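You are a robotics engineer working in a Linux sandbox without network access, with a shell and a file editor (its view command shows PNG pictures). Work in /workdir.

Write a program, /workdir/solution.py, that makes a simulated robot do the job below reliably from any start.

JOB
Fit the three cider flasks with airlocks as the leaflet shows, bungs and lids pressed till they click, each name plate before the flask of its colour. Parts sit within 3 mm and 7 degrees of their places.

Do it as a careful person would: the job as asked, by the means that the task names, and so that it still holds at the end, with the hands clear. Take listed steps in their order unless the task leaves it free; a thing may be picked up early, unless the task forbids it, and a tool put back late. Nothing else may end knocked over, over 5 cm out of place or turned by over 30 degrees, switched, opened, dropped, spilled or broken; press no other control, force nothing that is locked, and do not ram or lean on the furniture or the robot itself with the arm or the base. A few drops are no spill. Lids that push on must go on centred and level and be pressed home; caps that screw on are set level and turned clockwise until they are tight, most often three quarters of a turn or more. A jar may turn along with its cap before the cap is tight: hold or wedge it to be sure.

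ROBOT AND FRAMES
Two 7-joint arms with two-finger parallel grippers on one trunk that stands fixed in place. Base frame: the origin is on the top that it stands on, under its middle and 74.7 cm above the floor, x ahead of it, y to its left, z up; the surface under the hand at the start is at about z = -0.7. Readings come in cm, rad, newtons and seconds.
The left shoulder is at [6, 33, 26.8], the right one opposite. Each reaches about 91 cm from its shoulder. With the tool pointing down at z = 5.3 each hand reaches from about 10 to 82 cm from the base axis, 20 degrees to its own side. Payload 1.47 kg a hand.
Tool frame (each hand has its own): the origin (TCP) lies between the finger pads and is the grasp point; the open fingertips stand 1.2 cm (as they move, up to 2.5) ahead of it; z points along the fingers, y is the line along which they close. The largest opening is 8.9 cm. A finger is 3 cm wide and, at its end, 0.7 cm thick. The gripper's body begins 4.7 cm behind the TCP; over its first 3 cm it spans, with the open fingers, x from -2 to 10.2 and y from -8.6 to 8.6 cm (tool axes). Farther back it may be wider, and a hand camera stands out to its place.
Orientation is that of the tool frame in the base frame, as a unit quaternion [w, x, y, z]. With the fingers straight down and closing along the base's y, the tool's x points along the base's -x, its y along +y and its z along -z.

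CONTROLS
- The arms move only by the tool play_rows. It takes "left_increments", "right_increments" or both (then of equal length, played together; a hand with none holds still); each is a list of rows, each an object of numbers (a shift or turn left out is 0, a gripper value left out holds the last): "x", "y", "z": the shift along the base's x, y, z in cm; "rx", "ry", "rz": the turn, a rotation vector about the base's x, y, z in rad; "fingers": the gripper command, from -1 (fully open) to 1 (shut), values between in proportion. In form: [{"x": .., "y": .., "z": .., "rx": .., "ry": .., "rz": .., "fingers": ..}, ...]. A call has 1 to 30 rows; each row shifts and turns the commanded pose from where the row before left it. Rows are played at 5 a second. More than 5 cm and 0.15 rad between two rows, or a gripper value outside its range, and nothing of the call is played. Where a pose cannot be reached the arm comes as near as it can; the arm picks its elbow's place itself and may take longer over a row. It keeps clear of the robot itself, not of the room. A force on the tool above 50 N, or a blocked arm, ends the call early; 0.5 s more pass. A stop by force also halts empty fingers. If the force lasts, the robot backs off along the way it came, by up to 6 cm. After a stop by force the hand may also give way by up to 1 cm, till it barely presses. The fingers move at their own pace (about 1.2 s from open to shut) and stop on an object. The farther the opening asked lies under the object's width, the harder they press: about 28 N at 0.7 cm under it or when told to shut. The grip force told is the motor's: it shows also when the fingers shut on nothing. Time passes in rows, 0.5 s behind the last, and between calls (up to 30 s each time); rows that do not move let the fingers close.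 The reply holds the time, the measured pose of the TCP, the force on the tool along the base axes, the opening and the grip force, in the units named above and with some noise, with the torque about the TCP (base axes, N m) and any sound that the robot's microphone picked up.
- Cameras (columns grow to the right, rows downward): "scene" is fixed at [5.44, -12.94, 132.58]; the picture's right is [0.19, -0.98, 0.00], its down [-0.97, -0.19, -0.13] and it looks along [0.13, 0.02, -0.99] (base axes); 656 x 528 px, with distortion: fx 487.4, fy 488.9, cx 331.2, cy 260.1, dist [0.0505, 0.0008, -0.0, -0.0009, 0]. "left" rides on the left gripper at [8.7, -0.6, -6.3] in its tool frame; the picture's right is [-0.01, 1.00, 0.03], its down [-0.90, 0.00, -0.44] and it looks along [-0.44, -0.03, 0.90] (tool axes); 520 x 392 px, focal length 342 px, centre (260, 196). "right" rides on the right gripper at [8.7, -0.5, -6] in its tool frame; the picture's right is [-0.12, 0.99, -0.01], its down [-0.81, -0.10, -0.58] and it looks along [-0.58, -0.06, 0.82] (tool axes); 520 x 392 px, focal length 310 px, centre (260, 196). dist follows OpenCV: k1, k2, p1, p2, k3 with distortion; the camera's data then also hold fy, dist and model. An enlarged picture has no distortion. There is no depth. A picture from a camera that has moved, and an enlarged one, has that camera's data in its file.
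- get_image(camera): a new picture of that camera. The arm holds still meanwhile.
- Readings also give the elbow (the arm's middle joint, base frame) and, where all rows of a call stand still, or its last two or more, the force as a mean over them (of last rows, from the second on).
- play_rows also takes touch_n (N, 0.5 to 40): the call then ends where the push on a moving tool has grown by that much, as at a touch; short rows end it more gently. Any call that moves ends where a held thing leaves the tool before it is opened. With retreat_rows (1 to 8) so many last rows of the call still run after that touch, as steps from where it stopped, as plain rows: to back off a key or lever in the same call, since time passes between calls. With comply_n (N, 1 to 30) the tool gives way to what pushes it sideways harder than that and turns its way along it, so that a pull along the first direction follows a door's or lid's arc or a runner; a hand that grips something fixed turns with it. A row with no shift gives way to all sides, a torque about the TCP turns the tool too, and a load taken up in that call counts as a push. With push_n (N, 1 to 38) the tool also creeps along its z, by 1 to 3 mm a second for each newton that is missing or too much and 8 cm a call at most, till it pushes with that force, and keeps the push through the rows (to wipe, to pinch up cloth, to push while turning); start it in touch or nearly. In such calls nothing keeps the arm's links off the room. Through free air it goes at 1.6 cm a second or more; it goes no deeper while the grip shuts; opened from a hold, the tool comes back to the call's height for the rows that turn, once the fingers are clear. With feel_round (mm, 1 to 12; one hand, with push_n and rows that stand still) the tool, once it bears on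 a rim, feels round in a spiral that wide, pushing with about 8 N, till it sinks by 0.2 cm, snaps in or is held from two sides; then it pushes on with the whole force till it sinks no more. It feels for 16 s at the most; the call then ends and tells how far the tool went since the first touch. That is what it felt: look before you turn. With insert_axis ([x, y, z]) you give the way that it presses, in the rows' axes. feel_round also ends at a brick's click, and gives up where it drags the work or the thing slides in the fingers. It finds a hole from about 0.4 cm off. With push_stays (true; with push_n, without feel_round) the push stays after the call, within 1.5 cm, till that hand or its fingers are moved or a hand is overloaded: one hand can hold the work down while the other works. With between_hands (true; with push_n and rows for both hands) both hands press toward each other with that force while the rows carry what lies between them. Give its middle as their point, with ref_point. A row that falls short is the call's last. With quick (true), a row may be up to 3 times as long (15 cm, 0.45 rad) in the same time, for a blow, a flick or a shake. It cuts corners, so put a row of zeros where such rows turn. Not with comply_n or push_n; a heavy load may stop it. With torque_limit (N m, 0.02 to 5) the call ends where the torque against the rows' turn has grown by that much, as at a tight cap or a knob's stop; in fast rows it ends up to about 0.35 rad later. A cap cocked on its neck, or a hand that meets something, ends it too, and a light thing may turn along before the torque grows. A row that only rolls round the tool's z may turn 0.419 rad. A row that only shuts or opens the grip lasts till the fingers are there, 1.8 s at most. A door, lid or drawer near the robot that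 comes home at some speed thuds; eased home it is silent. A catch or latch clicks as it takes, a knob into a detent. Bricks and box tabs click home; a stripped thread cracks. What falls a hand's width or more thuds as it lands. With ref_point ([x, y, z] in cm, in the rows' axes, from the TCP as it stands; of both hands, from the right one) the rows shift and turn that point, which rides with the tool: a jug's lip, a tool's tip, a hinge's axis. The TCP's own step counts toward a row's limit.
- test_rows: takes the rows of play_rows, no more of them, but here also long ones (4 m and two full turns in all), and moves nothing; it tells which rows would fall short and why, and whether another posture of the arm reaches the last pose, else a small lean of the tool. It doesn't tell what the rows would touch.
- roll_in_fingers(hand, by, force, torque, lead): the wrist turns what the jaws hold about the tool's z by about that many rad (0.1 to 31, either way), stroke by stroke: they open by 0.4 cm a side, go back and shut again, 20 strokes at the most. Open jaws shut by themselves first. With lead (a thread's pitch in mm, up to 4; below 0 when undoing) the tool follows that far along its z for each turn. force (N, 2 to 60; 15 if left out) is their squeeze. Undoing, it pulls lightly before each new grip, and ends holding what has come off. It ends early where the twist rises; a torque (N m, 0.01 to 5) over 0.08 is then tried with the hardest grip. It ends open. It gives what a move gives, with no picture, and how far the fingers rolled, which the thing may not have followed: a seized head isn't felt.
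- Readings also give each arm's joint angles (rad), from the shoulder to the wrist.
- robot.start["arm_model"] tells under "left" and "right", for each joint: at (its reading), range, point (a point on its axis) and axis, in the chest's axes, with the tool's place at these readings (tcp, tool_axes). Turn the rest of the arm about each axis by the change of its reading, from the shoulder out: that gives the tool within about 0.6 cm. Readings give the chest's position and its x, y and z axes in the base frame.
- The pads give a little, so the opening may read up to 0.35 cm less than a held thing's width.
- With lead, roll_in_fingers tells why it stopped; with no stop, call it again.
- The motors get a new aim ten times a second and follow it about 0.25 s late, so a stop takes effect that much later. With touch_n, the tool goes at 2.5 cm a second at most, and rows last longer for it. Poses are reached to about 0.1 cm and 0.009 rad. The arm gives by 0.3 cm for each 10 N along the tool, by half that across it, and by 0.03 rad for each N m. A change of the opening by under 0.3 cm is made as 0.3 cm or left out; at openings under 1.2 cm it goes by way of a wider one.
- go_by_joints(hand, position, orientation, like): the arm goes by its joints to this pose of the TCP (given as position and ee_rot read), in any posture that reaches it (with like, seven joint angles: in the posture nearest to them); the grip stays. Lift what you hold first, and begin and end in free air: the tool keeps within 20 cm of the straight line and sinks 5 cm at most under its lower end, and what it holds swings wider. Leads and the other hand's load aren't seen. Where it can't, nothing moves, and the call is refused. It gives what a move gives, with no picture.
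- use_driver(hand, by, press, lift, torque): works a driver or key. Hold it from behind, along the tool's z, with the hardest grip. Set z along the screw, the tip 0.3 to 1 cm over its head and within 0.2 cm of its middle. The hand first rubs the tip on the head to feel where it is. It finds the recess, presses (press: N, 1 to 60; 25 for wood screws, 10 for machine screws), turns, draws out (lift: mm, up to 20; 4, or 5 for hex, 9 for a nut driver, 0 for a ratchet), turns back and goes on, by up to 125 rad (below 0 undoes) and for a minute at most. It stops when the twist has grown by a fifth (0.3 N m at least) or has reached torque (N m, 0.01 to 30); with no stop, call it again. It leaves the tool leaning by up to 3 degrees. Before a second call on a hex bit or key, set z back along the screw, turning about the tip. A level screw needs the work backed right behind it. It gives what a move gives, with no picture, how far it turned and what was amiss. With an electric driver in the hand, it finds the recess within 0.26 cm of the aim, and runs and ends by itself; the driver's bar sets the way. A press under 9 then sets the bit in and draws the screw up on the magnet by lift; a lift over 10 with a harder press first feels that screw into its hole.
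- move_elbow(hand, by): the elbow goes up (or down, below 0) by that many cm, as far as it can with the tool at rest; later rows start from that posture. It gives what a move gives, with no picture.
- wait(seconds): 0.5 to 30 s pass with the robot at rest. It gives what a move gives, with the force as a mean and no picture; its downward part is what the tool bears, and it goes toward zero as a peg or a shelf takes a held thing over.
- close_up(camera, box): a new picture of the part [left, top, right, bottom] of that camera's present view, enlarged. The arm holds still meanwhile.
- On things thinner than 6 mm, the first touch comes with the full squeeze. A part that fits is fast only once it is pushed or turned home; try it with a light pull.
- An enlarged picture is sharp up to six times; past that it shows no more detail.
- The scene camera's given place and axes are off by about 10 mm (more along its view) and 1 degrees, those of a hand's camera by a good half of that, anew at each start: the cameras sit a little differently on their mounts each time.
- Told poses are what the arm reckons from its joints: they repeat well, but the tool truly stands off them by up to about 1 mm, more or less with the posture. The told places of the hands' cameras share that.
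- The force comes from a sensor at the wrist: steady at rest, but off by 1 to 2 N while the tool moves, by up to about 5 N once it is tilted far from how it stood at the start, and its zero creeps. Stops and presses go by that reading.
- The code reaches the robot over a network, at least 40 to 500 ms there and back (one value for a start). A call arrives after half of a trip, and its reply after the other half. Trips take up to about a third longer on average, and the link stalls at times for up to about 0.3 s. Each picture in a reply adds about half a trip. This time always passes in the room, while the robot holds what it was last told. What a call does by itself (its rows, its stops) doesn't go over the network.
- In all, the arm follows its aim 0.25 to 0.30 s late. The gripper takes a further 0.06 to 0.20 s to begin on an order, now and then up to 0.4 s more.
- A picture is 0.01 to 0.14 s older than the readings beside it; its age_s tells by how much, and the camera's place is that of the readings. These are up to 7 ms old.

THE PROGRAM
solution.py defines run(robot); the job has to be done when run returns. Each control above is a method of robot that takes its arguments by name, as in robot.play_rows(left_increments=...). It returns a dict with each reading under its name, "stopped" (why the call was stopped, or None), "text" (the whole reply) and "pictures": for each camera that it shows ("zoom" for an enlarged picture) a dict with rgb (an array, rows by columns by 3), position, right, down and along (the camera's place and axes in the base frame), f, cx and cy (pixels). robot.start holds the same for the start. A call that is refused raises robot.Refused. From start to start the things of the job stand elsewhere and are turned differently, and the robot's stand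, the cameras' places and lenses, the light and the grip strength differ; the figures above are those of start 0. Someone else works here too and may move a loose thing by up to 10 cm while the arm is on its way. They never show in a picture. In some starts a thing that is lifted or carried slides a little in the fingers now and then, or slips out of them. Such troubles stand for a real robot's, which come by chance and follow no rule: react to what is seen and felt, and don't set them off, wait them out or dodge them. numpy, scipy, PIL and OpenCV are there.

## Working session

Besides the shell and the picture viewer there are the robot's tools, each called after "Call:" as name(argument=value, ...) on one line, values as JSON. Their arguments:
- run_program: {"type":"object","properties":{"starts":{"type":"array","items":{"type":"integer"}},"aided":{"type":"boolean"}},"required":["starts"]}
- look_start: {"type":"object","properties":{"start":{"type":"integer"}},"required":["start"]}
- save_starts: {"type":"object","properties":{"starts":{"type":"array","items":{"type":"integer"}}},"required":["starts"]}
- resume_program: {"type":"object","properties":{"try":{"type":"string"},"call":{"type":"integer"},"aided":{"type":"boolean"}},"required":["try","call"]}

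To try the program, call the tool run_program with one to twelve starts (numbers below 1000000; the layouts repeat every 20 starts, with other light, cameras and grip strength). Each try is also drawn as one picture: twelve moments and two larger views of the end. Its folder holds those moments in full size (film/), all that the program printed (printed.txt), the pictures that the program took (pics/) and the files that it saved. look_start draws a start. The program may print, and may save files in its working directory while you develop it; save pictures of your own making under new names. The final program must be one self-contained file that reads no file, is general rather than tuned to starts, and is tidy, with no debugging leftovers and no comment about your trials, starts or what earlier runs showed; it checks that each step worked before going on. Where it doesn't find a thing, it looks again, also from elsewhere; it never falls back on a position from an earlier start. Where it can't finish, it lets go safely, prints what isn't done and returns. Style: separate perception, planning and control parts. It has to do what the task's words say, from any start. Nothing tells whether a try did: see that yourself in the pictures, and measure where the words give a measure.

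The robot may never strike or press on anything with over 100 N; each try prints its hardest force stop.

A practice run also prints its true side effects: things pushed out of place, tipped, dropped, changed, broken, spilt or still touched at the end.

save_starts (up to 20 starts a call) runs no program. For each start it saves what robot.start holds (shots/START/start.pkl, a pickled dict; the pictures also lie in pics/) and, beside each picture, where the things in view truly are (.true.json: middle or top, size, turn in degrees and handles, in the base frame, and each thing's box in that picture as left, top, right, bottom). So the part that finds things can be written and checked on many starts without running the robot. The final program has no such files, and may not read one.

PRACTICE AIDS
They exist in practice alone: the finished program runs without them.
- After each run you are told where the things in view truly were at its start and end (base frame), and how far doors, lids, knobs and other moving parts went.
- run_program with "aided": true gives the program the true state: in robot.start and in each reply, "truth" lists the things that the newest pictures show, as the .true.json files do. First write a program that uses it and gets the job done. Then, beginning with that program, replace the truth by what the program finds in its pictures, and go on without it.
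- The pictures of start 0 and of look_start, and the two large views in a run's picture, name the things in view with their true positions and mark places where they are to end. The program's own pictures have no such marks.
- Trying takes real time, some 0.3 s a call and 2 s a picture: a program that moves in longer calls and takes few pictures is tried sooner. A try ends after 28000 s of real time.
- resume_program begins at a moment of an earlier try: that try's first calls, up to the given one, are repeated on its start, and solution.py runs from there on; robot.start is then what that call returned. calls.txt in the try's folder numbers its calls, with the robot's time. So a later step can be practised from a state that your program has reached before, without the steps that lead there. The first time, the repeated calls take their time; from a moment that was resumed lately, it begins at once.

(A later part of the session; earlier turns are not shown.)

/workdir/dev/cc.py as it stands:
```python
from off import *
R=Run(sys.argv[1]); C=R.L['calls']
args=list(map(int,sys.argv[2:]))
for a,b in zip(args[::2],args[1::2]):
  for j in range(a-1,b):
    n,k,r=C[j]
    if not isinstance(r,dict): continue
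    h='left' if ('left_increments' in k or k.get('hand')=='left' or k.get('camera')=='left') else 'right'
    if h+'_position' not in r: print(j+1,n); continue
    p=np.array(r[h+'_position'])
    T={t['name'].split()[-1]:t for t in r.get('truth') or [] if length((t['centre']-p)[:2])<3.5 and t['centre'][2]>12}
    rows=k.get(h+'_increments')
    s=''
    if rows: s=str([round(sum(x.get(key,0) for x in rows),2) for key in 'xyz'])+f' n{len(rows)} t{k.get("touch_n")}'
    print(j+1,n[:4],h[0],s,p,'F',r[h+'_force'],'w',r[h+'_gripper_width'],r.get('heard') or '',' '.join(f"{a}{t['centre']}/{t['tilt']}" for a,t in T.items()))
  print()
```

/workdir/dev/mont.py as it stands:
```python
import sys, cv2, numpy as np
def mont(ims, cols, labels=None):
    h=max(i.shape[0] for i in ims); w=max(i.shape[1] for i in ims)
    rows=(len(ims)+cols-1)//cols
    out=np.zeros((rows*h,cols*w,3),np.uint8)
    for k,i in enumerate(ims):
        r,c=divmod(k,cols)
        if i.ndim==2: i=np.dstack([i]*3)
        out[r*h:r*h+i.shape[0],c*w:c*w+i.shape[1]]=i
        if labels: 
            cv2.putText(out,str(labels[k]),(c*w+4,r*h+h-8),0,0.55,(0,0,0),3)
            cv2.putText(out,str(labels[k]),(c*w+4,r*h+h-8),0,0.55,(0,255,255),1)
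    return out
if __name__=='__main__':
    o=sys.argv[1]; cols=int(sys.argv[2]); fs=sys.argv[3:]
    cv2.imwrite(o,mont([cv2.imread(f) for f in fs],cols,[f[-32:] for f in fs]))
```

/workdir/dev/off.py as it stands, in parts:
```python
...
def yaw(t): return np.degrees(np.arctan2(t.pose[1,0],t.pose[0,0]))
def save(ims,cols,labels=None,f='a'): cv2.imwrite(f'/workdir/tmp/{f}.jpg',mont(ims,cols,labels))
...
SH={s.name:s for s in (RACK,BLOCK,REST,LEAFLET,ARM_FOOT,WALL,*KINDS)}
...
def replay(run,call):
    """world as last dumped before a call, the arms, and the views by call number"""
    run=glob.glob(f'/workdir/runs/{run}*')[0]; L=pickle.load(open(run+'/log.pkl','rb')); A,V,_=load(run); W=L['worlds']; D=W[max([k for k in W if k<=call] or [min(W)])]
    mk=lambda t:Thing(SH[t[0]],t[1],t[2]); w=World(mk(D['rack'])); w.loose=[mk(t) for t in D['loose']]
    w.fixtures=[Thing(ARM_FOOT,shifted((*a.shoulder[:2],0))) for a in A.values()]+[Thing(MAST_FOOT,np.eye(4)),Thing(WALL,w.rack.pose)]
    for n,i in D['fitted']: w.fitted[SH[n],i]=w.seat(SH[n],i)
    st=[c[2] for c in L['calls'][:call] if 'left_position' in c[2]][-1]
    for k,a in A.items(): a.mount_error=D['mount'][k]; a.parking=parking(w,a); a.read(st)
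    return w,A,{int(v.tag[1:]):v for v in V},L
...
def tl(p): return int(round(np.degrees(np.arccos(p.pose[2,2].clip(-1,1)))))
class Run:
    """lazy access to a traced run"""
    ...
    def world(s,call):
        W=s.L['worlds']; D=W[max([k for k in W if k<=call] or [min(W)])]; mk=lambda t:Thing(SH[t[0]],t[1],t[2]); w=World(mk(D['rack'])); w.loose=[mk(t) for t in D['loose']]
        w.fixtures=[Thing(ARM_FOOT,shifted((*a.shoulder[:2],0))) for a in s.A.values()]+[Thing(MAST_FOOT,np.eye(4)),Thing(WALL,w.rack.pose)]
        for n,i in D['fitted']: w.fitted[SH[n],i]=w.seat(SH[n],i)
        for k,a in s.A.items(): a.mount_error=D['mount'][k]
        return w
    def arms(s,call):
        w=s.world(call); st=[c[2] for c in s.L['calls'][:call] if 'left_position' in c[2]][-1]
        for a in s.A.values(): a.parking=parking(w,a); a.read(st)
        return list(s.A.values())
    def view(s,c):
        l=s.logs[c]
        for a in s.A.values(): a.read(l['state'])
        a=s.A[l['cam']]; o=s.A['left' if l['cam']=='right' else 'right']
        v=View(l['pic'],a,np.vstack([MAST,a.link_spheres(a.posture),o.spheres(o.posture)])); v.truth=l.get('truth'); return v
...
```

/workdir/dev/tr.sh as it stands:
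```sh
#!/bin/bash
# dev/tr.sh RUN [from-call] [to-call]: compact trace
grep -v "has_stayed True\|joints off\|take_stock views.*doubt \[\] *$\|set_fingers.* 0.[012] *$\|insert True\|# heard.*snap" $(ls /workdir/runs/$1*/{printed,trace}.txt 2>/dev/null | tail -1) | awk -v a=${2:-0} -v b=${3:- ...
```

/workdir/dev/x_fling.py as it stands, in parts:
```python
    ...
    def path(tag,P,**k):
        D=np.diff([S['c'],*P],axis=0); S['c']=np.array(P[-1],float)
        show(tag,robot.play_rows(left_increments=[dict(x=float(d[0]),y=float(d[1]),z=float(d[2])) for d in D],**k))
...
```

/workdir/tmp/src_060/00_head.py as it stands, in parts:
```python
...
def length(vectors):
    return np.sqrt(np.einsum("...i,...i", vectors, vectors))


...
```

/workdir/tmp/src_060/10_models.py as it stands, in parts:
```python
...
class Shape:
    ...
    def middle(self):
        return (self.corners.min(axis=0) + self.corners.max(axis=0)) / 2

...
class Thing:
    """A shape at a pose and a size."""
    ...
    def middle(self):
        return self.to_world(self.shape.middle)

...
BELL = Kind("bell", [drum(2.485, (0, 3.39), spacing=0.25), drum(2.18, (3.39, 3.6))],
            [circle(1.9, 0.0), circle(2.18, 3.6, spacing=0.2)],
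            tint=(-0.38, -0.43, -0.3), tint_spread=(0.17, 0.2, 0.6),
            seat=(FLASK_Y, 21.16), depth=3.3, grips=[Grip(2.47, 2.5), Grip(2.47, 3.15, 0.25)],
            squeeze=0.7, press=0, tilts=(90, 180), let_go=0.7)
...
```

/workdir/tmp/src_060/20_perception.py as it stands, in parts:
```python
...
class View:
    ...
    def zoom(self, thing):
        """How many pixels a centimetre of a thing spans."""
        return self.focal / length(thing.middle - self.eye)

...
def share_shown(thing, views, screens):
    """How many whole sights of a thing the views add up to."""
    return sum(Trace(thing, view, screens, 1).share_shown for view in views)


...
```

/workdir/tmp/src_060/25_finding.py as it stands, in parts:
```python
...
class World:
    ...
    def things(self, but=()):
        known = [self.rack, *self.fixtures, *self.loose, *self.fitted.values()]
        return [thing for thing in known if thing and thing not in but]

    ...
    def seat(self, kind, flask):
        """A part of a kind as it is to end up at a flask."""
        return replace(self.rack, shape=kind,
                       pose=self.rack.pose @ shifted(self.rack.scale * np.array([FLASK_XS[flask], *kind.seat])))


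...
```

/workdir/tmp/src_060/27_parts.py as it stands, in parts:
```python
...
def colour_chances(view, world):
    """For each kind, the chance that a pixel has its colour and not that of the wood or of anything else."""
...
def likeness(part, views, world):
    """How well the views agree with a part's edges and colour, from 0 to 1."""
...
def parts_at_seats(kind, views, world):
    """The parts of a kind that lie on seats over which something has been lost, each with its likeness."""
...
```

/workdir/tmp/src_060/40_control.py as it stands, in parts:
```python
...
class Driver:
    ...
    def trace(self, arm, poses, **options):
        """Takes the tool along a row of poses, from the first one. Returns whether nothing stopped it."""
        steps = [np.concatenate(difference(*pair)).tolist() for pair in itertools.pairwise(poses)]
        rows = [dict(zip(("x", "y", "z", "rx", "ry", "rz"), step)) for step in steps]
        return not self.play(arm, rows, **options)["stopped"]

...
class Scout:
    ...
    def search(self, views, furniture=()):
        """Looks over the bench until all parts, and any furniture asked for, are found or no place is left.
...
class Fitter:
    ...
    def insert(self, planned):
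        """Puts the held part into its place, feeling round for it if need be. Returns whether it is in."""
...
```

```bash
cd /workdir; cat dev/x_drop.py
```

```text
def run(robot):
    import sys,io,contextlib; sys.path.insert(0,'/workdir/dev')
    from rec import Rec, watchdog
    import trace_dev
    watchdog(900); robot=Rec(robot); G=dict(globals()); G['Driver']=type('D',(Driver,),{}); trace_dev.install(G,robot)
    np.set_printoptions(formatter={'float':lambda x:'%+.2f'%x})
    job=Job(robot); job.scout.survey(); d,w=job.driver,job.world; arm=d.arms[0]
    i=min(range(3),key=lambda i:length(w.seat(LID,i).middle-arm.tool[:3,3])); seat=w.seat(LID,i)
    T=lambda:{t['name'].split()[-1]:t for t in robot.last.get('truth') or [] if length((t['centre']-seat.middle)[:2])<3.5 and t['centre'][2]>12}
    def show(): return ' '.join(f"{k}{np.round(np.subtract(T()[k]['centre'],(35,10.2,0)),1).tolist()[:2+(k=='lid')]}/{T()[k]['tilt']}" for k in ('bell','lid','cup') if k in T()).replace(',','').replace('0.0','0')
    d.move(arm,shifted(.6*Z)@arm.tool); d.look(arm); d.play(arm,[{}])
    arm.load=replace(seat,pose=inverse(arm.tool)@shifted(T()['lid']['centre']-seat.middle)@seat.pose)
    def aim():
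        view=d.look(arm); held=find_held(replace(arm.load,pose=view.tool@arm.load.pose),view); arm.load=replace(held,pose=inverse(view.tool)@held.pose)
        return rack_offset(view,w,held)@seat.pose@inverse(arm.load.pose)
    def centre(goal):
        for n in range(14):
            e=carried(goal,arm.load.pose[:3,3])-carried(arm.tool,arm.load.pose[:3,3])
            if length(e[:2])<.02+.002*n and abs(e[2])<.1: break
            d.play(arm,[dict(zip('xyz',(.5*e+.04*(-1)**(n//2)*Z).tolist()))])
        return n,-e
    def sweep(goal):
        d.move(arm,shifted(1.05*Z)@goal,.5); a=np.arange(14)*np.pi/6; r=.92
        P=np.array([(0,0),(r/2,0),*np.c_[r*np.cos(a),r*np.sin(a)],(r/2,0),(0,0)]); d.play(arm,[dict(x=float(x),y=float(y)) for x,y in np.diff(P,axis=0)])
    try:
        goal=aim()
        for o in TRIALS:
            g=shifted((*o,H))@goal; d.move(arm,g,.4); n,e=centre(g); print(o,n,e,show(),end=' -> ')
            load,arm.load=arm.load,None; op=arm.opening; d.set_fingers(arm,op+.8); print(show(),end=' -> ')
            d.move(arm,shifted(.05*Z)@goal,.4); d.set_fingers(arm,3.0); arm.load=load; print(show(),arm.opening,flush=True)
            d.move(arm,shifted(1.05*Z)@goal,.4)
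            b=T().get('bell')
            if not b or length(np.subtract(b['centre'],T()['cup']['centre'])[:2])>.15: sweep(goal)
            d.move(arm,shifted(2.4*Z)@goal,.5); goal=aim()
        g=shifted((0,0,H))@goal; d.move(arm,g,.4); n,e=centre(g); print(n,e,show(),end=' -> '); arm.load=None; d.set_fingers(arm,5.2); print(show())
        d.move(arm,shifted((.15,.1,2.6))@goal); d.set_fingers(arm,1.5); print(show()); d.sink(arm,shifted(Z)@goal,4); print(show(),arm.tool[:3,3]); d.sink(arm,arm.tool,40); print(show(),arm.tool[:3,3]); d.move(arm,shifted(3*Z)@arm.tool); print(show())
    finally: robot.save()
H=.9
TRIALS=[(0,0),(.06,0),(-.06,0),(0,.06),(0,-.06),(0,0),(.12,0),(-.12,0),(0,.12),(0,-.12)]
```

```bash
cd /workdir/dev; python liddrop.py 042 043 044 045 046 051 054 061 > /tmp/ld.txt 2>&1; cat > /tmp/a.py <<'E'
import re,numpy as np
R=[]
for l in open('/tmp/ld.txt'):
    m=re.search(r'(\d+) (\d+) (\w) s(\S+) t *(\S+) w(\S+) lid \[(.*?)\] (\d+) fall (\S+) bell \[(.*?)\] shift \[(.*?)\] (\d+) end \[(.*?)\]',l)
    if m:
        v=lambda k:np.array(m[k].split(),float); R.append(dict(s=float(m[4]),t=float(m[5]),w=float(m[6]),lid=v(7),fall=float(m[9]),b=v(10),sh=v(11),e=v(13),l=l))
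def st(n,S):
    if not S: return
    f=lambda k:np.array([r[k] for r in S]); p=f('e')-f('b')-f('sh')
    print(f"{n:12s} n{len(S):3d} lid {f('lid').mean(0).round(2)} sd {f('lid').std(0).round(2)} bell0 {f('b').mean(0).round(2)} sd {f('b').std(0).round(2)} shift {f('sh').mean(0).round(2)} sd {f('sh').std(0).round(2)} press {p.mean(0).round(2)} sd {p.std(0).round(2)} end {f('e').mean(0).round(2)} sd {f('e').std(0).round(2)} >.2 {np.mean(np.hypot(*f('e').T)>.2):.2f} >.27 {np.sum(np.hypot(*f('e').T)>.27)}")
st('all',R); st('t0',[r for r in R if abs(r['t'])<5]); st('t+',[r for r in R if r['t']>5]); st('t-',[r for r in R if r['t']<-5])
for a,b in ((0,.55),(.55,.65),(.65,.75),(.75,2)): st(f'fall{a}',[r for r in R if a<r['fall']<b])
for a,b in ((0,4.1),(4.1,4.3),(4.3,4.6),(4.6,6)): st(f'w{a}',[r for r in R if a<r['w']<=b])
for a,b in ((0,.96),(.96,1.03),(1.03,2)): st(f's{a}',[r for r in R if a<r['s']<=b])
for r in R:
    if np.hypot(*r['e'])>.25: print(r['l'],end='')
E
python /tmp/a.py
```

```text
all          n154 lid [ 0.02 -0.  ] sd [0.06 0.05] bell0 [ 0.02 -0.  ] sd [0.07 0.06] shift [ 0.01 -0.  ] sd [0.06 0.05] press [-0.    0.01] sd [0.06 0.07] end [0.03 0.01] sd [0.1  0.09] >.2 0.16 >.27 8
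t0           n117 lid [ 0.02 -0.01] sd [0.06 0.04] bell0 [0.02 0.  ] sd [0.07 0.06] shift [ 0. -0.] sd [0.05 0.04] press [-0.01  0.01] sd [0.06 0.07] end [0.02 0.01] sd [0.09 0.09] >.2 0.12 >.27 4
t+           n 24 lid [ 0.01 -0.01] sd [0.05 0.04] bell0 [ 0.   -0.02] sd [0.07 0.06] shift [0.05 0.  ] sd [0.07 0.05] press [0.02 0.02] sd [0.06 0.06] end [ 0.07 -0.  ] sd [0.11 0.08] >.2 0.25 >.27 2
t-           n 13 lid [0.02 0.01] sd [0.05 0.06] bell0 [-0.01 -0.02] sd [0.07 0.05] shift [ 0.02 -0.04] sd [0.04 0.1 ] press [-0.01 -0.02] sd [0.08 0.05] end [-0.   -0.07] sd [0.12 0.11] >.2 0.31 >.27 2
fall0        n 27 lid [0.   0.01] sd [0.04 0.04] bell0 [ 0.01 -0.  ] sd [0.07 0.07] shift [-0.01  0.  ] sd [0.05 0.05] press [0.02 0.02] sd [0.05 0.07] end [0.02 0.02] sd [0.07 0.09] >.2 0.07 >.27 0
fall0.55     n 48 lid [-0. -0.] sd [0.06 0.04] bell0 [-0.   -0.01] sd [0.07 0.06] shift [ 0.02 -0.  ] sd [0.05 0.06] press [-0.  0.] sd [0.07 0.05] end [ 0.01 -0.01] sd [0.1  0.08] >.2 0.15 >.27 2
fall0.65     n 58 lid [ 0.02 -0.01] sd [0.06 0.05] bell0 [0.03 0.01] sd [0.08 0.06] shift [ 0.01 -0.01] sd [0.04 0.04] press [-0.01 -0.  ] sd [0.06 0.07] end [0.03 0.01] sd [0.09 0.09] >.2 0.10 >.27 2
fall0.75     n 21 lid [0.07 0.  ] sd [0.06 0.05] bell0 [ 0.04 -0.01] sd [0.07 0.05] shift [ 0.03 -0.01] sd [0.1  0.07] press [0.   0.04] sd [0.06 0.06] end [0.07 0.02] sd [0.14 0.11] >.2 0.43 >.27 4
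w0           n 30 lid [ 0.02 -0.01] sd [0.06 0.04] bell0 [ 0.01 -0.01] sd [0.07 0.06] shift [ 0.01 -0.02] sd [0.06 0.09] press [0.   0.02] sd [0.07 0.06] end [ 0.02 -0.  ] sd [0.09 0.1 ] >.2 0.13 >.27 3
w4.1         n 62 lid [ 0.01 -0.01] sd [0.06 0.05] bell0 [ 0.02 -0.01] sd [0.07 0.06] shift [ 0.03 -0.  ] sd [0.07 0.04] press [0.   0.01] sd [0.06 0.07] end [ 0.05 -0.01] sd [0.11 0.09] >.2 0.21 >.27 4
w4.3         n 61 lid [ 0.02 -0.  ] sd [0.07 0.05] bell0 [0.02 0.01] sd [0.08 0.06] shift [-0.  0.] sd [0.04 0.04] press [-0.01  0.01] sd [0.06 0.07] end [0.01 0.02] sd [0.09 0.08] >.2 0.11 >.27 1
w4.6         n  1 lid [0.03 0.02] sd [0. 0.] bell0 [0. 0.] sd [0. 0.] shift [0. 0.] sd [0. 0.] press [0. 0.] sd [0. 0.] end [0. 0.] sd [0. 0.] >.2 0.00 >.27 0
s0           n 69 lid [ 0.02 -0.01] sd [0.06 0.04] bell0 [ 0.03 -0.  ] sd [0.06 0.06] shift [0.01 0.  ] sd [0.07 0.05] press [-0.    0.02] sd [0.06 0.07] end [0.04 0.02] sd [0.09 0.09] >.2 0.14 >.27 3
s0.96        n 52 lid [ 0.01 -0.  ] sd [0.06 0.05] bell0 [-0.01  0.  ] sd [0.08 0.06] shift [ 0.01 -0.01] sd [0.05 0.07] press [-0.01 -0.01] sd [0.07 0.06] end [-0.   -0.01] sd [0.11 0.09] >.2 0.17 >.27 4
s1.03        n 33 lid [ 0.01 -0.01] sd [0.06 0.05] bell0 [0.02 0.  ] sd [0.08 0.06] shift [ 0.02 -0.  ] sd [0.04 0.03] press [0.01 0.01] sd [0.05 0.05] end [0.05 0.01] sd [0.09 0.08] >.2 0.15 >.27 1
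121 456 l s0.92 t +0 w4.25 lid [+0.16 +0.04] 0 fall 0.9 bell [+0.09 +0.05] shift [+0.22 +0.01] 4 end [+0.34 +0.20]
136 579 r s1.00 t-14 w4.03 lid [+0.10 -0.02] 0 fall 0.9 bell [+0.10 -0.02] shift [+0.10 -0.02] 0 end [+0.29 -0.06]
126 419 r s0.93 t +0 w3.95 lid [+0.04 +0.01] 1 fall 0.9 bell [+0.00 +0.00] shift [-0.20 -0.30] 1 end [-0.11 -0.26]
137 561 r s0.97 t +0 w4.44 lid [+0.05 -0.01] 0 fall 0.7 bell [-0.19 +0.12] shift [+0.00 +0.00] 0 end [-0.29 +0.13]
137 595 r s0.97 t -9 w3.94 lid [-0.06 +0.03] 0 fall 0.6 bell [+0.00 +0.00] shift [+0.04 -0.36] 0 end [+0.04 -0.36]
215 433 r s1.05 t+14 w4.13 lid [+0.13 -0.14] 0 fall 0.7 bell [+0.13 -0.06] shift [+0.17 -0.15] 0 end [+0.30 -0.21]
221 484 l s0.92 t +0 w4.24 lid [+0.02 +0.01] 0 fall 0.6 bell [+0.00 +0.00] shift [+0.27 +0.08] 5 end [+0.41 +0.12]
242 435 l s0.98 t+14 w4.21 lid [+0.09 -0.03] 0 fall 0.8 bell [-0.04 -0.09] shift [+0.22 +0.00] 0 end [+0.27 -0.13]
```

```bash
cd /workdir/dev; ./tr.sh 061_start247 340 690 | grep -v "set_fingers [^-].* 0\.. *$" | cut -c1-125 | head -90
```

```text
 341 536 centre [-0.03 0.01 -0.] 
 345 539 rack_offset [-0.1 0.09 0.] 
 345 539 find_seated [0.01 0.19 -0.]/0 err[0.01 0.14 0.04]/0 
Setback: the bell is not home.
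 346 540 ==== right bell@[37.51 -9.06 20.54]/0 w2.3 tilt 15->15 seat True 
 350 546 follow_up bell@[37.49 -9.36 20.54]/0 err[-0.01 -0.16 0.04]/0 s0.46 l0.45
Setback: the fingers have not closed on the bell.
 361 561 look_at [37.49 -9.36 1.16] 
 363 563 look_at [37.49 -9.36 1.16] 
 368 573 look_at [46.41 23.49 0.16] 
 372 580 look_at [43.24 -42.41 0.16] 
 376 588 look_at [62.1 6.22 0.16] 
 378 593 look_at [21.7 24.68 0.16] 
 382 599 look_at [73.05 -48.7 0.16] 
 384 604 look_at [28.34 -39.26 0.16] 
 388 611 look_at [60.14 16.03 0.16] 
 391 618 look_at [-0.28 -8.26 0.16] 
 396 628 look_at [65.2 -60.46 0.16] 
 399 633 look_at [58.18 25.84 0.16] 
 402 638 look_at [24.79 -82.8 0.16] 
 406 645 look_at [6.79 7.43 0.16] 
 410 655 look_at [56.62 33.68 0.16] 
 412 658 look_at [22.1 32.91 0.16] 
 414 663 ==== right bell@[27.39 -47.71 0.84]/0 w2.3 tilt 0->0 seat True 
 418 670 follow_up bell@[27.43 -47.73 0.84]/0 err[-0.17 -0.03 0.04]/0 s1.00 l0.52
 423 678 set_fingers 1.60 -> 2.28 23.8 
 430 687 find_held moved [-0.01 0.15 -0.04] 0.1deg err[-0.03 -0.17 0.11]/0 
 430 687 rack_offset [-0.01 -0.04 -0.] 
 432 690 insert False c3 
 436 693 find_held moved [-0.04 -0.01 0.04] 0.2deg err[-0.13 -0.11 0.02]/0 
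 436 693 rack_offset [-0.06 -0.08 0.] 
 438 696 insert False c3 
 442 698 find_held moved [0.01 0. -0.01] 0.2deg err[-0.1 -0.19 0.08]/1 
 442 698 rack_offset [-0.01 -0.09 -0.] 
 444 702 insert False c3 
Setback: the bell does not go into its place.
 451 713 find_held moved [-0.05 -0.01 0.04] 0.1deg err[-0.2 0.01 -0.02]/1 
 453 715 sink 4.0 -> -0.02 c3 
 457 721 ==== right bell@[27.43 -47.73 0.84]/0 w2.3 tilt 0->0 seat True 
 461 726 follow_up bell@[27.58 -47.79 0.84]/0 err[-0.12 0.01 0.04]/0 s1.00 l0.54
 466 734 set_fingers 1.60 -> 2.28 21.2 
 473 743 find_held moved [-0.11 0.14 -0.02] 0.2deg err[0.13 -0.06 0.08]/0 
 473 743 rack_offset [0.12 0.03 0.] 
 475 746 insert False c3 
 479 749 find_held moved [0.01 0. -0.01] 0.1deg err[0.09 -0.08 0.02]/0 
 479 749 rack_offset [0.12 0.04 0.] 
 481 752 insert False c3 
 485 754 find_held moved [-0.01 -0. 0.01] 0.1deg err[0.17 -0.08 0.04]/0 
 485 754 rack_offset [0.07 0.03 0.] 
 487 757 insert False c3 
Setback: the bell does not go into its place.
 494 769 find_held moved [-0.04 0.01 0.03] 0.2deg err[-0.21 0.03 0.08]/0 
 496 771 sink 4.0 -> 0.00 c3 
 500 777 ==== right bell@[27.58 -47.79 0.84]/0 w2.3 tilt 0->0 seat True 
 504 782 follow_up bell@[27.72 -47.79 0.84]/0 err[-0.18 0.01 0.04]/0 s1.00 l0.51
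 509 790 set_fingers 1.60 -> 2.28 21.2 
 516 799 find_held moved [-0.04 0.14 -0.] 0.1deg err[-0.16 0.04 0.09]/0 
 516 799 rack_offset [-0.17 -0.01 -0.] 
 518 802 insert False c3 
 522 805 find_held moved [-0.02 -0.01 0.02] 0.1deg err[-0.23 0.01 0.05]/1 
 522 805 rack_offset [-0.14 0.02 0.] 
 524 808 insert False c3 
 528 810 find_held moved [0.01 0. -0.01] 0.1deg err[-0.18 0.05 0.07]/0 
 528 810 rack_offset [-0.13 0.07 -0.] 
 530 814 insert False c3 
Setback: the bell does not go into its place.
 537 825 find_held moved [-0.02 -0. 0.02] 0.1deg err[-0.16 0.02 0.04]/0 
 539 828 sink 4.0 -> -0.02 c3 
 543 833 ==== right bell@[27.72 -47.79 0.84]/0 w2.3 tilt 0->0 seat True 
 547 838 follow_up bell@[27.85 -47.76 0.84]/0 err[-0.15 0.04 0.04]/0 s1.00 l0.53
 552 847 set_fingers 1.60 -> 2.28 23.8 
 559 856 find_held moved [0.01 0.14 -0.03] 0.1deg err[0.13 0.14 0.02]/0 
 559 856 rack_offset [0.15 0.17 0.] 
 561 859 insert False c3 
 565 862 find_held moved [0.02 0.01 -0.02] 0.0deg err[0.17 0.09 0.13]/0 
 565 862 rack_offset [0.13 0.15 -0.] 
 567 865 insert False c3 
 571 868 find_held moved [-0.01 -0.01 0.01] 0.1deg err[0.15 0.1 0.06]/0 
 571 868 rack_offset [0.11 0.14 -0.] 
 573 871 insert False c3 
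Setback: the bell does not go into its place.
 580 883 find_held moved [-0.05 0. 0.06] 0.1deg err[-0.24 -0. 0.05]/0 
 582 886 sink 4.0 -> -0.02 c3 
 586 892 ==== right bell@[27.85 -47.76 0.84]/0 w2.3 tilt 0->0 seat True 
 590 896 follow_up bell@[27.87 -47.75 0.84]/0 err[-0.13 0.05 0.04]/0 s1.00 l0.52
 595 905 set_fingers 1.60 -> 2.28 21.6 
 602 914 find_held moved [-0.04 0.13 -0.01] 0.1deg err[-0.1 -0.14 0.06]/1 
 602 914 rack_offset [0.14 -0.1 -0.] 
 608 921 centre [0. 0.01 -0.06] 
 612 924 rack_offset [0.12 -0.1 0.] 
```

```bash
cd /workdir/dev; ./tr.sh 061_start247 612 690 | grep -v "set_fingers [^-].* 0\.. *$" | cut -c1-125 | head -24; python cc.py 061_start247 351 358 | cut -c1-200; cat > /tmp/a.py <<'E'
import re,glob,numpy as np
R=[]
for f in sorted(glob.glob('/workdir/runs/0[456]*/trace.txt')+glob.glob('/workdir/runs/04*/printed.txt')):
    kind=None
    for l in open(f):
        if '====' in l: kind=l.split()[4].split('@')[0]
        m=re.search(r'find_seated \[(.*?)\]/\d+ err\[(.*?)\]',l)
        if m and kind=='bell':
            a,e=[np.array(m[k].split(),float)[:2] for k in (1,2)]; R.append((np.hypot(*a),np.hypot(*(a-e)),f.split('/')[3],l.split()[0]))
R.sort(reverse=True); print(len(R))
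for r in R[:16]: print('%.2f true~%.2f %s %s'%r)
E
python /tmp/a.py
```

```text
 612 924 rack_offset [0.12 -0.1 0.] 
 612 924 find_seated [-0.04 0.05 -0.]/0 err[-0.18 -0.13 0.04]/0 
 615 928 look_at [80.91 -16.54 0.16] 
 618 933 look_at [18.52 -61.61 0.16] 
 622 941 look_at [38.57 21.92 0.16] 
 624 943 look_at [-0.28 -8.26 0.16] 
 628 952 look_at [65.2 -60.46 0.16] 
 630 954 look_at [59.34 -10.64 0.16] 
 634 960 look_at [7.57 3.5 0.16] 
 638 967 look_at [29.9 -67.5 0.16] 
 641 972 look_at [46.81 31.72 0.16] 
 643 974 look_at [62.49 14.46 0.16] 
 647 983 look_at [16.98 -12.97 0.16] 
 648 987 ==== right bell@[38. -9.28 20.54]/6 w2.3 tilt 9->15 seat True 
 653 994 follow_up bell@[37.75 -9.38 20.54]/6 err[-0.15 -0.28 0.04]/4 s0.45 l0.52
 658 1002 set_fingers 1.60 -> 2.23 16.6 
 665 1008 find_held moved [-0.16 0.13 0.05] 0.2deg err[-0.24 -0.14 -0.08]/4 
 665 1008 rack_offset [-0.02 -0.11 -0.] 
 675 1018 centre [-0.02 -0.01 0.03] 
 679 1022 rack_offset [-0.03 -0.09 0.] 
 679 1022 find_seated [0.12 -0.05 -0.]/0 err[-0.08 -0.1 0.04]/0 
 680 1023 ==== left lid@[50.37 3.34 0.32]/0 w4.0 tilt 0->0 seat True 
 687 1038 follow_up lid@[50.36 3.48 0.32]/0 err[-0.04 -0.02 0.02]/0 s1.00 l0.54
351 play r [0.43, 1.1, -5.17] n11 t4.0 [37.42 -9.53 28.7 ] F [-0.4, 0.9, 0.4] w 3.65  cup[37.5, -9.2, 18.3]/0 bell[37.5, -9.2, 20.5]/0 bung[37.5, -9.2, 15.7]/0
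352 get_image
353 play r [0.01, -0.01, 0.01] n1 t4.0 [37.49 -9.51 28.7 ] F [-0.4, 0.8, 0.2] w 3.65  cup[37.5, -9.2, 18.3]/0 bell[37.5, -9.2, 20.5]/0 bung[37.5, -9.2, 15.7]/0
354 play r [-0.06, -0.03, -4.09] n9 t4.0 [37.42 -9.49 24.62] F [-0.3, 0.8, 0.2] w 3.65  cup[37.5, -9.2, 18.3]/0 bell[37.5, -9.2, 20.5]/0 bung[37.5, -9.2, 15.7]/0
355 play r [0, 0, 0] n2 tNone [37.42 -9.48 24.72] F [-0.4, 0.8, 1.3] w 1.61  cup[37.5, -9.2, 18.3]/0 bell[37.8, -9.1, 20.5]/16 bung[37.5, -9.2, 15.7]/0
356 play r [0, 0, 0] n2 tNone [37.42 -9.48 24.71] F [-0.4, 1.0, 0.2] w 3.6  cup[37.5, -9.2, 18.3]/0 bell[37.7, -9.3, 20.5]/13 bung[37.5, -9.2, 15.7]/0
357 play r [0.07, -0.03, 3.99] n2 tNone [37.44 -9.56 28.63] F [-0.6, 1.0, -0.2] w 3.6  cup[37.5, -9.2, 18.3]/0 bell[37.7, -9.3, 20.5]/13 bung[37.5, -9.2, 15.7]/0
358 play r [-0.44, -1.08, 5.25] n2 tNone [ 36.98 -10.63  33.96] F [-0.3, 1.0, 0.8] w 3.6  cup[37.5, -9.2, 18.3]/0 bell[37.7, -9.3, 20.5]/13 bung[37.5, -9.2, 15.7]/0

0
```

```bash
cd /workdir/dev; cat > /tmp/b.py <<'E'
import sys; sys.path.insert(0,'/workdir/dev')
from off import *
np.set_printoptions(precision=2,suppress=True,linewidth=200)
R=Run('061_start247'); w=R.world(361); R.arms(361); seat=w.seat(BELL,0); w.losses=[seat.middle*(1,1,0)]
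w.loose=[t for t in w.loose if t.middle[2]<15 or t.shape is not BELL]
ims=[]
for c in (345,350,361,363,368):
    v=R.view(c); print(c,share_shown(seat,[v],w.things()),v.zoom(seat),v.eye)
    if c<368: ims.append(cv2.resize(v.rgb[...,::-1].astype(np.uint8),None,fx=1,fy=1))
vs=[R.view(c) for c in (361,363)]
for v in vs: colour_chances(v,w)
print([(p.middle,tl(p),l) for p,l in parts_at_seats(BELL,vs,w).items()],seat.middle, likeness(seat,vs,w))
save(ims,2)
E
python /tmp/b.py
```

```text
345 0.4935064935064935 15.049236619202327 [ 35.44 -20.26  38.38]
350 0.4647887323943662 14.409729493859636 [40.33 -4.8  41.89]
361 0.4666666666666667 10.968808184855543 [51.07 -1.32 44.79]
363 0.3835616438356164 10.634458619424874 [29.12  7.8  43.5 ]
368 0.0 9.604089224529883 [49.54 19.02 45.79]
[(array([37.36, -9.46, 20.54]), 19, np.float64(0.3988738485179344))] [37.5  -9.25 20.54] 0.1389528396917244
```

View /workdir/tmp/a.jpg

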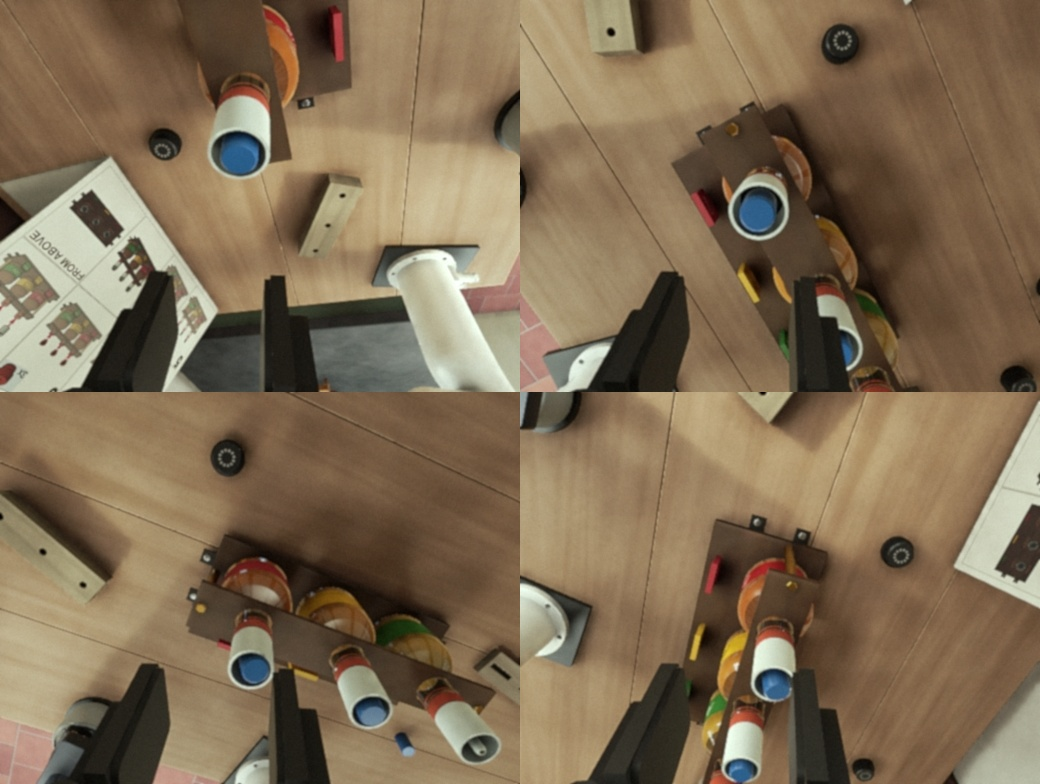

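```bash
cd /workdir/dev; cat > /tmp/a.py <<'E'
import re,glob,numpy as np
R=[]
for f in sorted(glob.glob('/workdir/runs/0[456]*/trace.txt')+glob.glob('/workdir/runs/04*/printed.txt')):
    kind=None
    for l in open(f):
        if '====' in l: kind='bell@' in l
        m=re.search(r'find_seated \[(.*?)\]/\d+ err\[(.*?)\]',l)
        if m and kind:
            a,e=[np.array(m[k].split(),float)[:2] for k in (1,2)]; R.append((np.hypot(*a),np.hypot(*(a-e)),f.split('/')[3],l.split()[0]))
R.sort(reverse=True); print(len(R))
for r in R[:14]: print('%.2f true~%.2f %s %s'%r)
E
python /tmp/a.py; ./tr.sh 061_start246 | grep -n -B12 -A40 "bung has left" | grep -v "set_fingers [^-].* 0\.. *$" | cut -c1-130 | head -90
```

```text
163
0.25 true~0.19 041_start125 378
0.19 true~0.05 061_start247 345
0.17 true~0.21 061_start248 412
0.16 true~0.10 041_start125 332
0.15 true~0.24 045_start130 421
0.15 true~0.23 045_start135 497
0.15 true~0.03 054_start234 368
0.14 true~0.06 054_start224 528
0.14 true~0.12 054_start224 502
0.14 true~0.05 045_start131 344
0.14 true~0.15 061_start243 371
0.13 true~0.08 054_start234 304
0.13 true~0.21 044_start134 289
0.13 true~0.21 061_start247 679
42- 105 222 rack_offset [0.17 0.08 0.] 
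43- 108 227 sink 4.0 -> 1.02 c0 
44- 109 228 sink 8.0 -> 0.98 c0 
45- # stop 110 stopped in row 10 (right hand): it sank and bears again, or is held from two sides
46- 111 232 sink 8 -> 0.00 c0 
47- 115 236 rack_offset [0.17 0.07 0.] 
48- 115 236 find_seated [0.02 0.06 0.]/0 err[0.09 0.02 0.05]/0 
49- 116 240 ==== right bung@[36.27 10.33 1.15]/0 w3.8 tilt 0->0 seat True 
50- 121 249 follow_up bung@[36.05 10.46 1.15]/0 err[-0.05 0.16 0.05]/0 s1.00 l0.41
51- 126 258 set_fingers 2.29 -> 3.44 28.0 
52- # stop 129 stopped in row 8 (right hand): the held thing left the tool
53- # heard 129 thud
54:Setback: the bung has left the fingers.
55- 136 274 look_at [36.41 10.18 1.73] 
56- 138 278 look_at [36.41 10.18 1.73] 
57- 140 285 ==== right bung@[52.28 -47.62 1.15]/0 w3.8 tilt 0->0 seat True 
58- 144 294 follow_up bung@[52.1 -47.41 1.15]/0 err[0. -0.01 0.05]/0 s1.00 l0.44
59- 149 305 set_fingers 2.29 -> 3.32 25.9 
60- 156 315 find_held moved [0.02 0.08 0.02] 0.1deg err[0.1 -0.09 0.14]/0 
61- 156 315 rack_offset [-0.02 -0.03 0.01] 
62- 159 320 sink 4.0 -> 0.22 c0 
63- 160 322 sink 28.0 -> -0.12 c1 
64- 164 328 ==== right bung@[49.91 -59.93 1.15]/0 w3.8 tilt 0->0 seat True 
65- 168 335 follow_up bung@[49.75 -59.62 1.15]/0 err[-0.05 -0.02 0.05]/0 s1.00 l0.41
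66- 173 345 set_fingers 2.29 -> 3.36 27.3 
67- 180 356 find_held moved [-0.05 0.07 -0.05] 0.2deg err[-0.04 -0.09 0.12]/0 
68- 180 356 rack_offset [-0.03 0.01 0.08] 
69- 183 361 sink 4.0 -> 0.03 c1 
70- 184 364 sink 28.0 -> -0.51 c1 
71- 189 372 sink 40 -> -0.06 c2 
72- 189 372 press_home None c2 
73- 193 377 ==== None 
74- 198 388 look_at [29.36 10.03 1.73] 
75- 200 391 look_at [29.36 10.03 1.73] 
76- 200 391 take_stock views 2 missing [] doubt [] (11s)
77- 202 407 ==== right bung@[31.22 10.81 1.15]/180 w3.8 tilt 30->60 seat False (5s)
78- 208 423 follow_up bung@[31.22 10.81 1.15]/180 err[0.02 0.01 0.05]/180 s1.00 l0.36
79- 213 433 set_fingers 2.29 -> 3.40 28.2 
80- 221 447 find_held moved [-0.02 0.08 -0.02] 0.1deg err[-0.02 0.19 -0.02]/90 
81- 223 452 sink 4.0 -> -0.04 c2 
83- 227 458 ==== right bung@[62.73 -35.21 1.65]/90 w3.8 tilt 30->60 seat True 
84- 232 466 follow_up bung@[62.54 -35.54 1.65]/90 err[0.04 -0.04 0.05]/90 s1.00 l0.46
85- 237 475 set_fingers 2.29 -> 3.44 28.3 
86- 244 488 find_held moved [-0.06 0.1 -0.07] 0.1deg err[0.05 -0.29 -0.11]/1 
87- 244 488 rack_offset [-0.06 -0.26 -0.01] 
88- 247 493 sink 4.0 -> 0.01 c2 
89- 248 495 sink 28.0 -> -0.25 c3 
90- 252 500 ==== left cup@[52.26 15.6 3.4]/0 w3.9 tilt 0->0 seat True 
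91- 258 515 follow_up cup@[52.14 15.43 3.4]/0 err[0.14 0.03 0.]/0 s1.00 l0.66
92- 263 524 set_fingers 3.08 -> 3.72 15.7 
93- 270 534 find_held moved [-0.05 -0.09 0.1] 0.4deg err[0.07 0.03 -0.03]/1 
94- 270 534 rack_offset [0.01 0.01 -0.08] 
```

```bash
cd /workdir/dev; cat > track.py <<'E'
"""track.py RUN NAME: calls at which a thing's true pose changes"""
from off import *
np.set_printoptions(precision=1,suppress=True,linewidth=200)
R=Run(sys.argv[1]); last=None
for i,(n,k,r) in enumerate(R.L['calls']):
    for t in (r.get('truth') or []) if isinstance(r,dict) else []:
        if sys.argv[2] in t['name']:
            s=(t['centre'],t['yaw'],t['tilt'])
            if last is None or length(np.subtract(s[0],last[0]))>.35 or abs(s[2]-last[2])>5:
                print(i+1,n,'(prev seen',seen if last else 0,')',s,[ (np.array(r[h+'_position']),r[h+'_force']) for h in ('left','right') if h+'_position' in r and r[h+'_position'][2]<20]); last=s
            seen=i+1
for c,D in sorted(R.L['worlds'].items()):
    s=[(Thing(SH[t[0]],t[1],t[2]).middle.round(1).tolist(),round(yaw(Thing(SH[t[0]],t[1]))),tl(Thing(SH[t[0]],t[1]))) for t in D['loose'] if sys.argv[2] in t[0]]
    if s!=last: print('world',c,s); last=s
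E
python track.py 061_start246 rest | cut -c1-200 | head -40
```

```text
10 go_by_joints (prev seen 0 ) ([29.2, 10.0, 2.3], -83.0, 90) []
129 play_rows (prev seen 128 ) ([25.8, 9.5, 1.0], -83.0, 0) []
world 33 [([29.4, 10.0, 2.4], -82, 90)]
world 202 [([25.8, 9.5, 1.0], 97, 180)]
```

```bash
cd /workdir/dev; ./tr.sh 061_start249 90 300 | grep -v "set_fingers [^-].* 0\.. *$" | cut -c1-135 | head -90; python track.py 061_start249 green | cut -c1-170 | grep -v world
```

```text
 91 208 sink 8 -> 0.00 c0 
 95 212 rack_offset [0.04 0.07 0.] 
 95 212 find_seated [0.02 -0.08 0.]/0 err[0.02 -0.09 0.02]/0 
 96 216 ==== right green@[56.27 -45.2 3.09]/0 w5.2 tilt 0->0 seat True 
 101 226 follow_up green@[56.19 -45.09 3.09]/0 err[-0.11 0.01 -0.01]/0 s0.67 l0.49
 106 235 set_fingers 3.97 -> 5.21 28.0 
 # stop 109 stopped in row 8 (right hand): the held thing left the tool
 # heard 109 thud
Setback: the green has left the fingers.
 113 244 look_at [56.2 -45.06 2.01] 
 115 247 look_at [56.2 -45.06 2.01] 
 116 250 ==== right bung@[48.36 -48.66 1.64]/0 w4.4 tilt 0->0 seat False 
 120 258 follow_up bung@[48.11 -48.69 1.64]/0 err[0.01 0.01 0.04]/0 s1.00 l0.48
 122 263 has_stayed False 
Setback: the bung has been moved.
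 126 268 look_at [48.11 -48.69 2.01] 
 128 272 look_at [48.11 -48.69 2.01] 
 128 272 take_stock views 2 missing [] doubt [] (7s)
 129 282 ==== right green@[47.39 -42.12 0.46]/90 w5.2 tilt 53->38 seat True 
 133 291 follow_up green@[47.63 -42.54 0.46]/90 err[-0.07 0.06 -0.84]/108 s0.84 l0.43
 138 301 set_fingers 3.97 -> 5.28 27.7 
 # refused go_by_joints it found no way there; nothing moved
 148 320 find_held moved [0.05 0.2 0.06] 0.1deg err[0.45 0.56 -0.21]/16 
 148 320 rack_offset [-0.01 0.02 0.] 
 151 324 sink 4.0 -> 0.97 c0 
 152 326 sink 8.0 -> 0.94 c0 
 # stop 153 stopped in row 10 (right hand): it sank and bears again, or is held from two sides
 154 344 sink 8 -> 0.00 c0 
 158 348 rack_offset [0.1 -0.02 0.] 
 158 348 find_seated NoneNoneNone 
Setback: the green is not where it was left.
 162 357 look_at [38.92 -35.72 2.01] 
 165 363 look_at [38.92 -35.72 2.01] 
 165 363 take_stock views 2 missing [('green', 1)] doubt [green@[36.99 -37.66 0.46]/90] 
 167 367 look_at [58.77 -12.9 1.01] 
 167 367 take_stock views 3 missing [('green', 1)] doubt [green@[36.99 -37.66 0.46]/90] 
 169 371 look_at [36.99 -37.66 0.46] 
 169 371 take_stock views 4 missing [('green', 1)] doubt [green@[36.94 -37.62 0.46]/90] 
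 170 375 ==== right green@[36.94 -37.62 0.46]/90 w4.9 tilt 0->0 seat False 
 174 383 follow_up green@[35.9 -38.17 2.49]/25 err[-0.7 -0.37 0.99]/59 s1.00 l0.48
Setback: the green does not lie as it was seen.
 175 386 ==== right green@[35.9 -38.17 2.49]/25 w5.2 tilt 12->15 seat True 
 179 393 follow_up green@[37.28 -37.41 2.49]/0 err[0.68 0.39 0.99]/59 s1.00 l0.40
Setback: the green does not lie as it was seen.
 180 396 ==== right green@[37.28 -37.41 2.49]/0 w5.2 tilt 0->0 seat True 
 184 403 follow_up green@[37.02 -37.54 2.49]/5 err[0.42 0.26 0.99]/59 s1.00 l0.47
 186 407 has_stayed False 
Setback: the green has been moved.
 190 416 look_at [37.02 -37.54 2.01] 
 192 420 look_at [37.02 -37.54 2.01] 
 192 420 take_stock views 2 missing [('green', 1)] doubt [green@[36.99 -37.63 0.46]/90] 
 194 425 look_at [68.64 -37.7 1.01] 
 194 425 take_stock views 3 missing [('green', 1)] doubt [green@[36.99 -37.63 0.46]/90] 
 196 429 look_at [36.99 -37.63 0.46] 
 196 429 take_stock views 4 missing [('green', 1)] doubt [green@[36.98 -37.62 0.46]/90] 
 197 433 ==== right green@[36.98 -37.62 0.46]/90 w4.9 tilt 15->15 seat False 
 201 441 follow_up green@[37.02 -37.31 2.49]/0 err[0.42 0.49 0.99]/59 s1.00 l0.25
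Setback: the green does not lie as it was seen.
 202 444 ==== right green@[37.02 -37.31 2.49]/0 w5.2 tilt 15->15 seat True (3s)
 206 452 follow_up green@[35.99 -38.13 2.49]/24 err[-0.61 -0.33 0.99]/59 s1.00 l0.53
Setback: the green does not lie as it was seen.
 207 456 ==== right green@[35.99 -38.13 2.49]/24 w0.9 tilt 38->38 seat True 
 211 468 follow_up green@[36.01 -38.15 2.49]/24 err[-0.59 -0.35 0.99]/59 s1.00 l0.22
 213 472 has_stayed False 
Setback: the green has been moved.
 217 480 look_at [36.01 -38.15 2.01] 
 219 484 look_at [36.01 -38.15 2.01] 
 219 484 take_stock views 2 missing [('green', 1)] doubt [green@[36.99 -37.64 0.46]/90] 
 221 489 look_at [66.61 -17.2 1.01] 
 221 489 take_stock views 3 missing [('green', 1)] doubt [green@[36.99 -37.64 0.46]/90] 
 223 492 look_at [36.99 -37.64 0.46] 
 223 492 take_stock views 4 missing [('green', 1)] doubt [green@[36.96 -37.61 0.46]/90] 
 224 497 ==== right green@[36.96 -37.61 0.46]/90 w4.9 tilt 15->15 seat False 
 228 506 follow_up green@[37.08 -37.43 2.49]/0 err[0.48 0.37 0.99]/59 s1.00 l0.25
Setback: the green does not lie as it was seen.
 229 509 ==== left green@[37.08 -37.43 2.49]/0 w0.9 tilt 38->38 seat True (3s)
 235 524 follow_up green@[37.69 -36.97 2.49]/0 err[1.09 0.83 0.99]/59 s0.90 l0.27
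 240 534 set_fingers -0.34 -> 0.00 21.6 
Setback: the fingers have not closed on the green.
 248 548 look_at [37.69 -36.97 2.01] 
 250 552 look_at [37.69 -36.97 2.01] 
 251 557 ==== right green@[35.87 -38.4 1.61]/57 w5.2 tilt 20->38 seat True 
 256 568 follow_up green@[35.9 -38.4 1.61]/57 err[-0.1 -0.1 0.31]/66 s1.00 l0.48
Setback: the fingers have not closed on the green.
 267 587 look_at [35.9 -38.4 2.01] 
 269 590 look_at [35.9 -38.4 2.01] 
 272 597 ==== left bung@[27.06 9.59 1.64]/0 w4.4 tilt 0->0 seat True 
 276 605 follow_up bung@[27.05 9.66 1.64]/0 err[-0.05 0.06 0.04]/0 s1.00 l0.50
 281 615 set_fingers 2.86 -> 3.95 26.7 
 288 626 find_held moved [0.01 -0.08 0.01] 0.0deg err[0.02 -0.02 0.02]/1 
1 go_by_joints (prev seen 0 ) ([56.3, -45.1, 3.1], 127.0, 0) []
107 play_rows (prev seen 106 ) ([56.2, -45.1, 5.1], 127.0, 1) [(array([ 56.2, -45.1,   7.9]), [0.0, -0.1, -0.1])]
108 play_rows (prev seen 107 ) ([56.3, -45.4, 12.8], 126.0, 1) [(array([ 56.3, -45.4,  15.6]), [0.1, -0.2, 0.3])]
109 play_rows (prev seen 108 ) ([47.7, -42.6, 1.4], 49.0, 107) []
139 play_rows (prev seen 138 ) ([47.7, -42.5, 3.1], 49.0, 107) [(array([ 48.8, -43.5,   4.8]), [0.1, -0.3, -0.1])]
140 play_rows (prev seen 139 ) ([52.1, -45.9, 7.6], 52.0, 107) [(array([ 53.3, -46.8,   9.4]), [0.3, -0.3, 0.0])]
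141 play_rows (prev seen 140 ) ([42.6, -43.1, 33.1], 52.0, 107) []
142 go_by_joints (prev seen 141 ) ([74.1, -28.8, 58.3], -35.0, 140) []
144 go_by_joints (prev seen 142 ) ([70.4, -24.9, 47.8], 131.0, 65) []
145 go_by_joints (prev seen 144 ) ([47.3, -20.9, 34.6], 126.0, 17) []
146 play_rows (prev seen 145 ) ([34.8, -38.5, 11.2], 126.0, 17) [(array([ 33.4, -39.5,  12.7]), [-0.1, -0.5, -0.3])]
147 play_rows (prev seen 146 ) ([38.5, -36.1, 5.5], 125.0, 17) [(array([ 37. , -37.1,   7. ]), [-0.2, -0.4, -0.1])]
150 play_rows (prev seen 149 ) ([38.4, -36.2, 4.7], 126.0, 17) [(array([ 37. , -37.3,   6.3]), [-0.1, 0.6, 0.1])]
151 play_rows (prev seen 150 ) ([38.5, -36.3, 4.2], 126.0, 17) [(array([ 37. , -37.4,   5.7]), [-0.4, -0.2, 0.7])]
153 play_rows (prev seen 152 ) ([37.4, -37.3, 2.2], 125.0, 32) [(array([ 36. , -38.2,   3.5]), [0.0, -0.4, 0.0])]
155 play_rows (prev seen 154 ) ([36.6, -37.8, 1.5], 125.0, 59) [(array([ 36.1, -38.2,   3.5]), [0.0, -0.3, 0.2])]
240 play_rows (prev seen 239 ) ([36.0, -38.3, 1.4], 125.0, 69) [(array([ 36.5, -35.4,   5.5]), [-0.1, -0.5, 1.7])]
261 play_rows (prev seen 260 ) ([36.2, -39.0, 1.3], 123.0, 68) [(array([ 36. , -38.2,   4.7]), [-0.9, -0.9, 6.4])]
```

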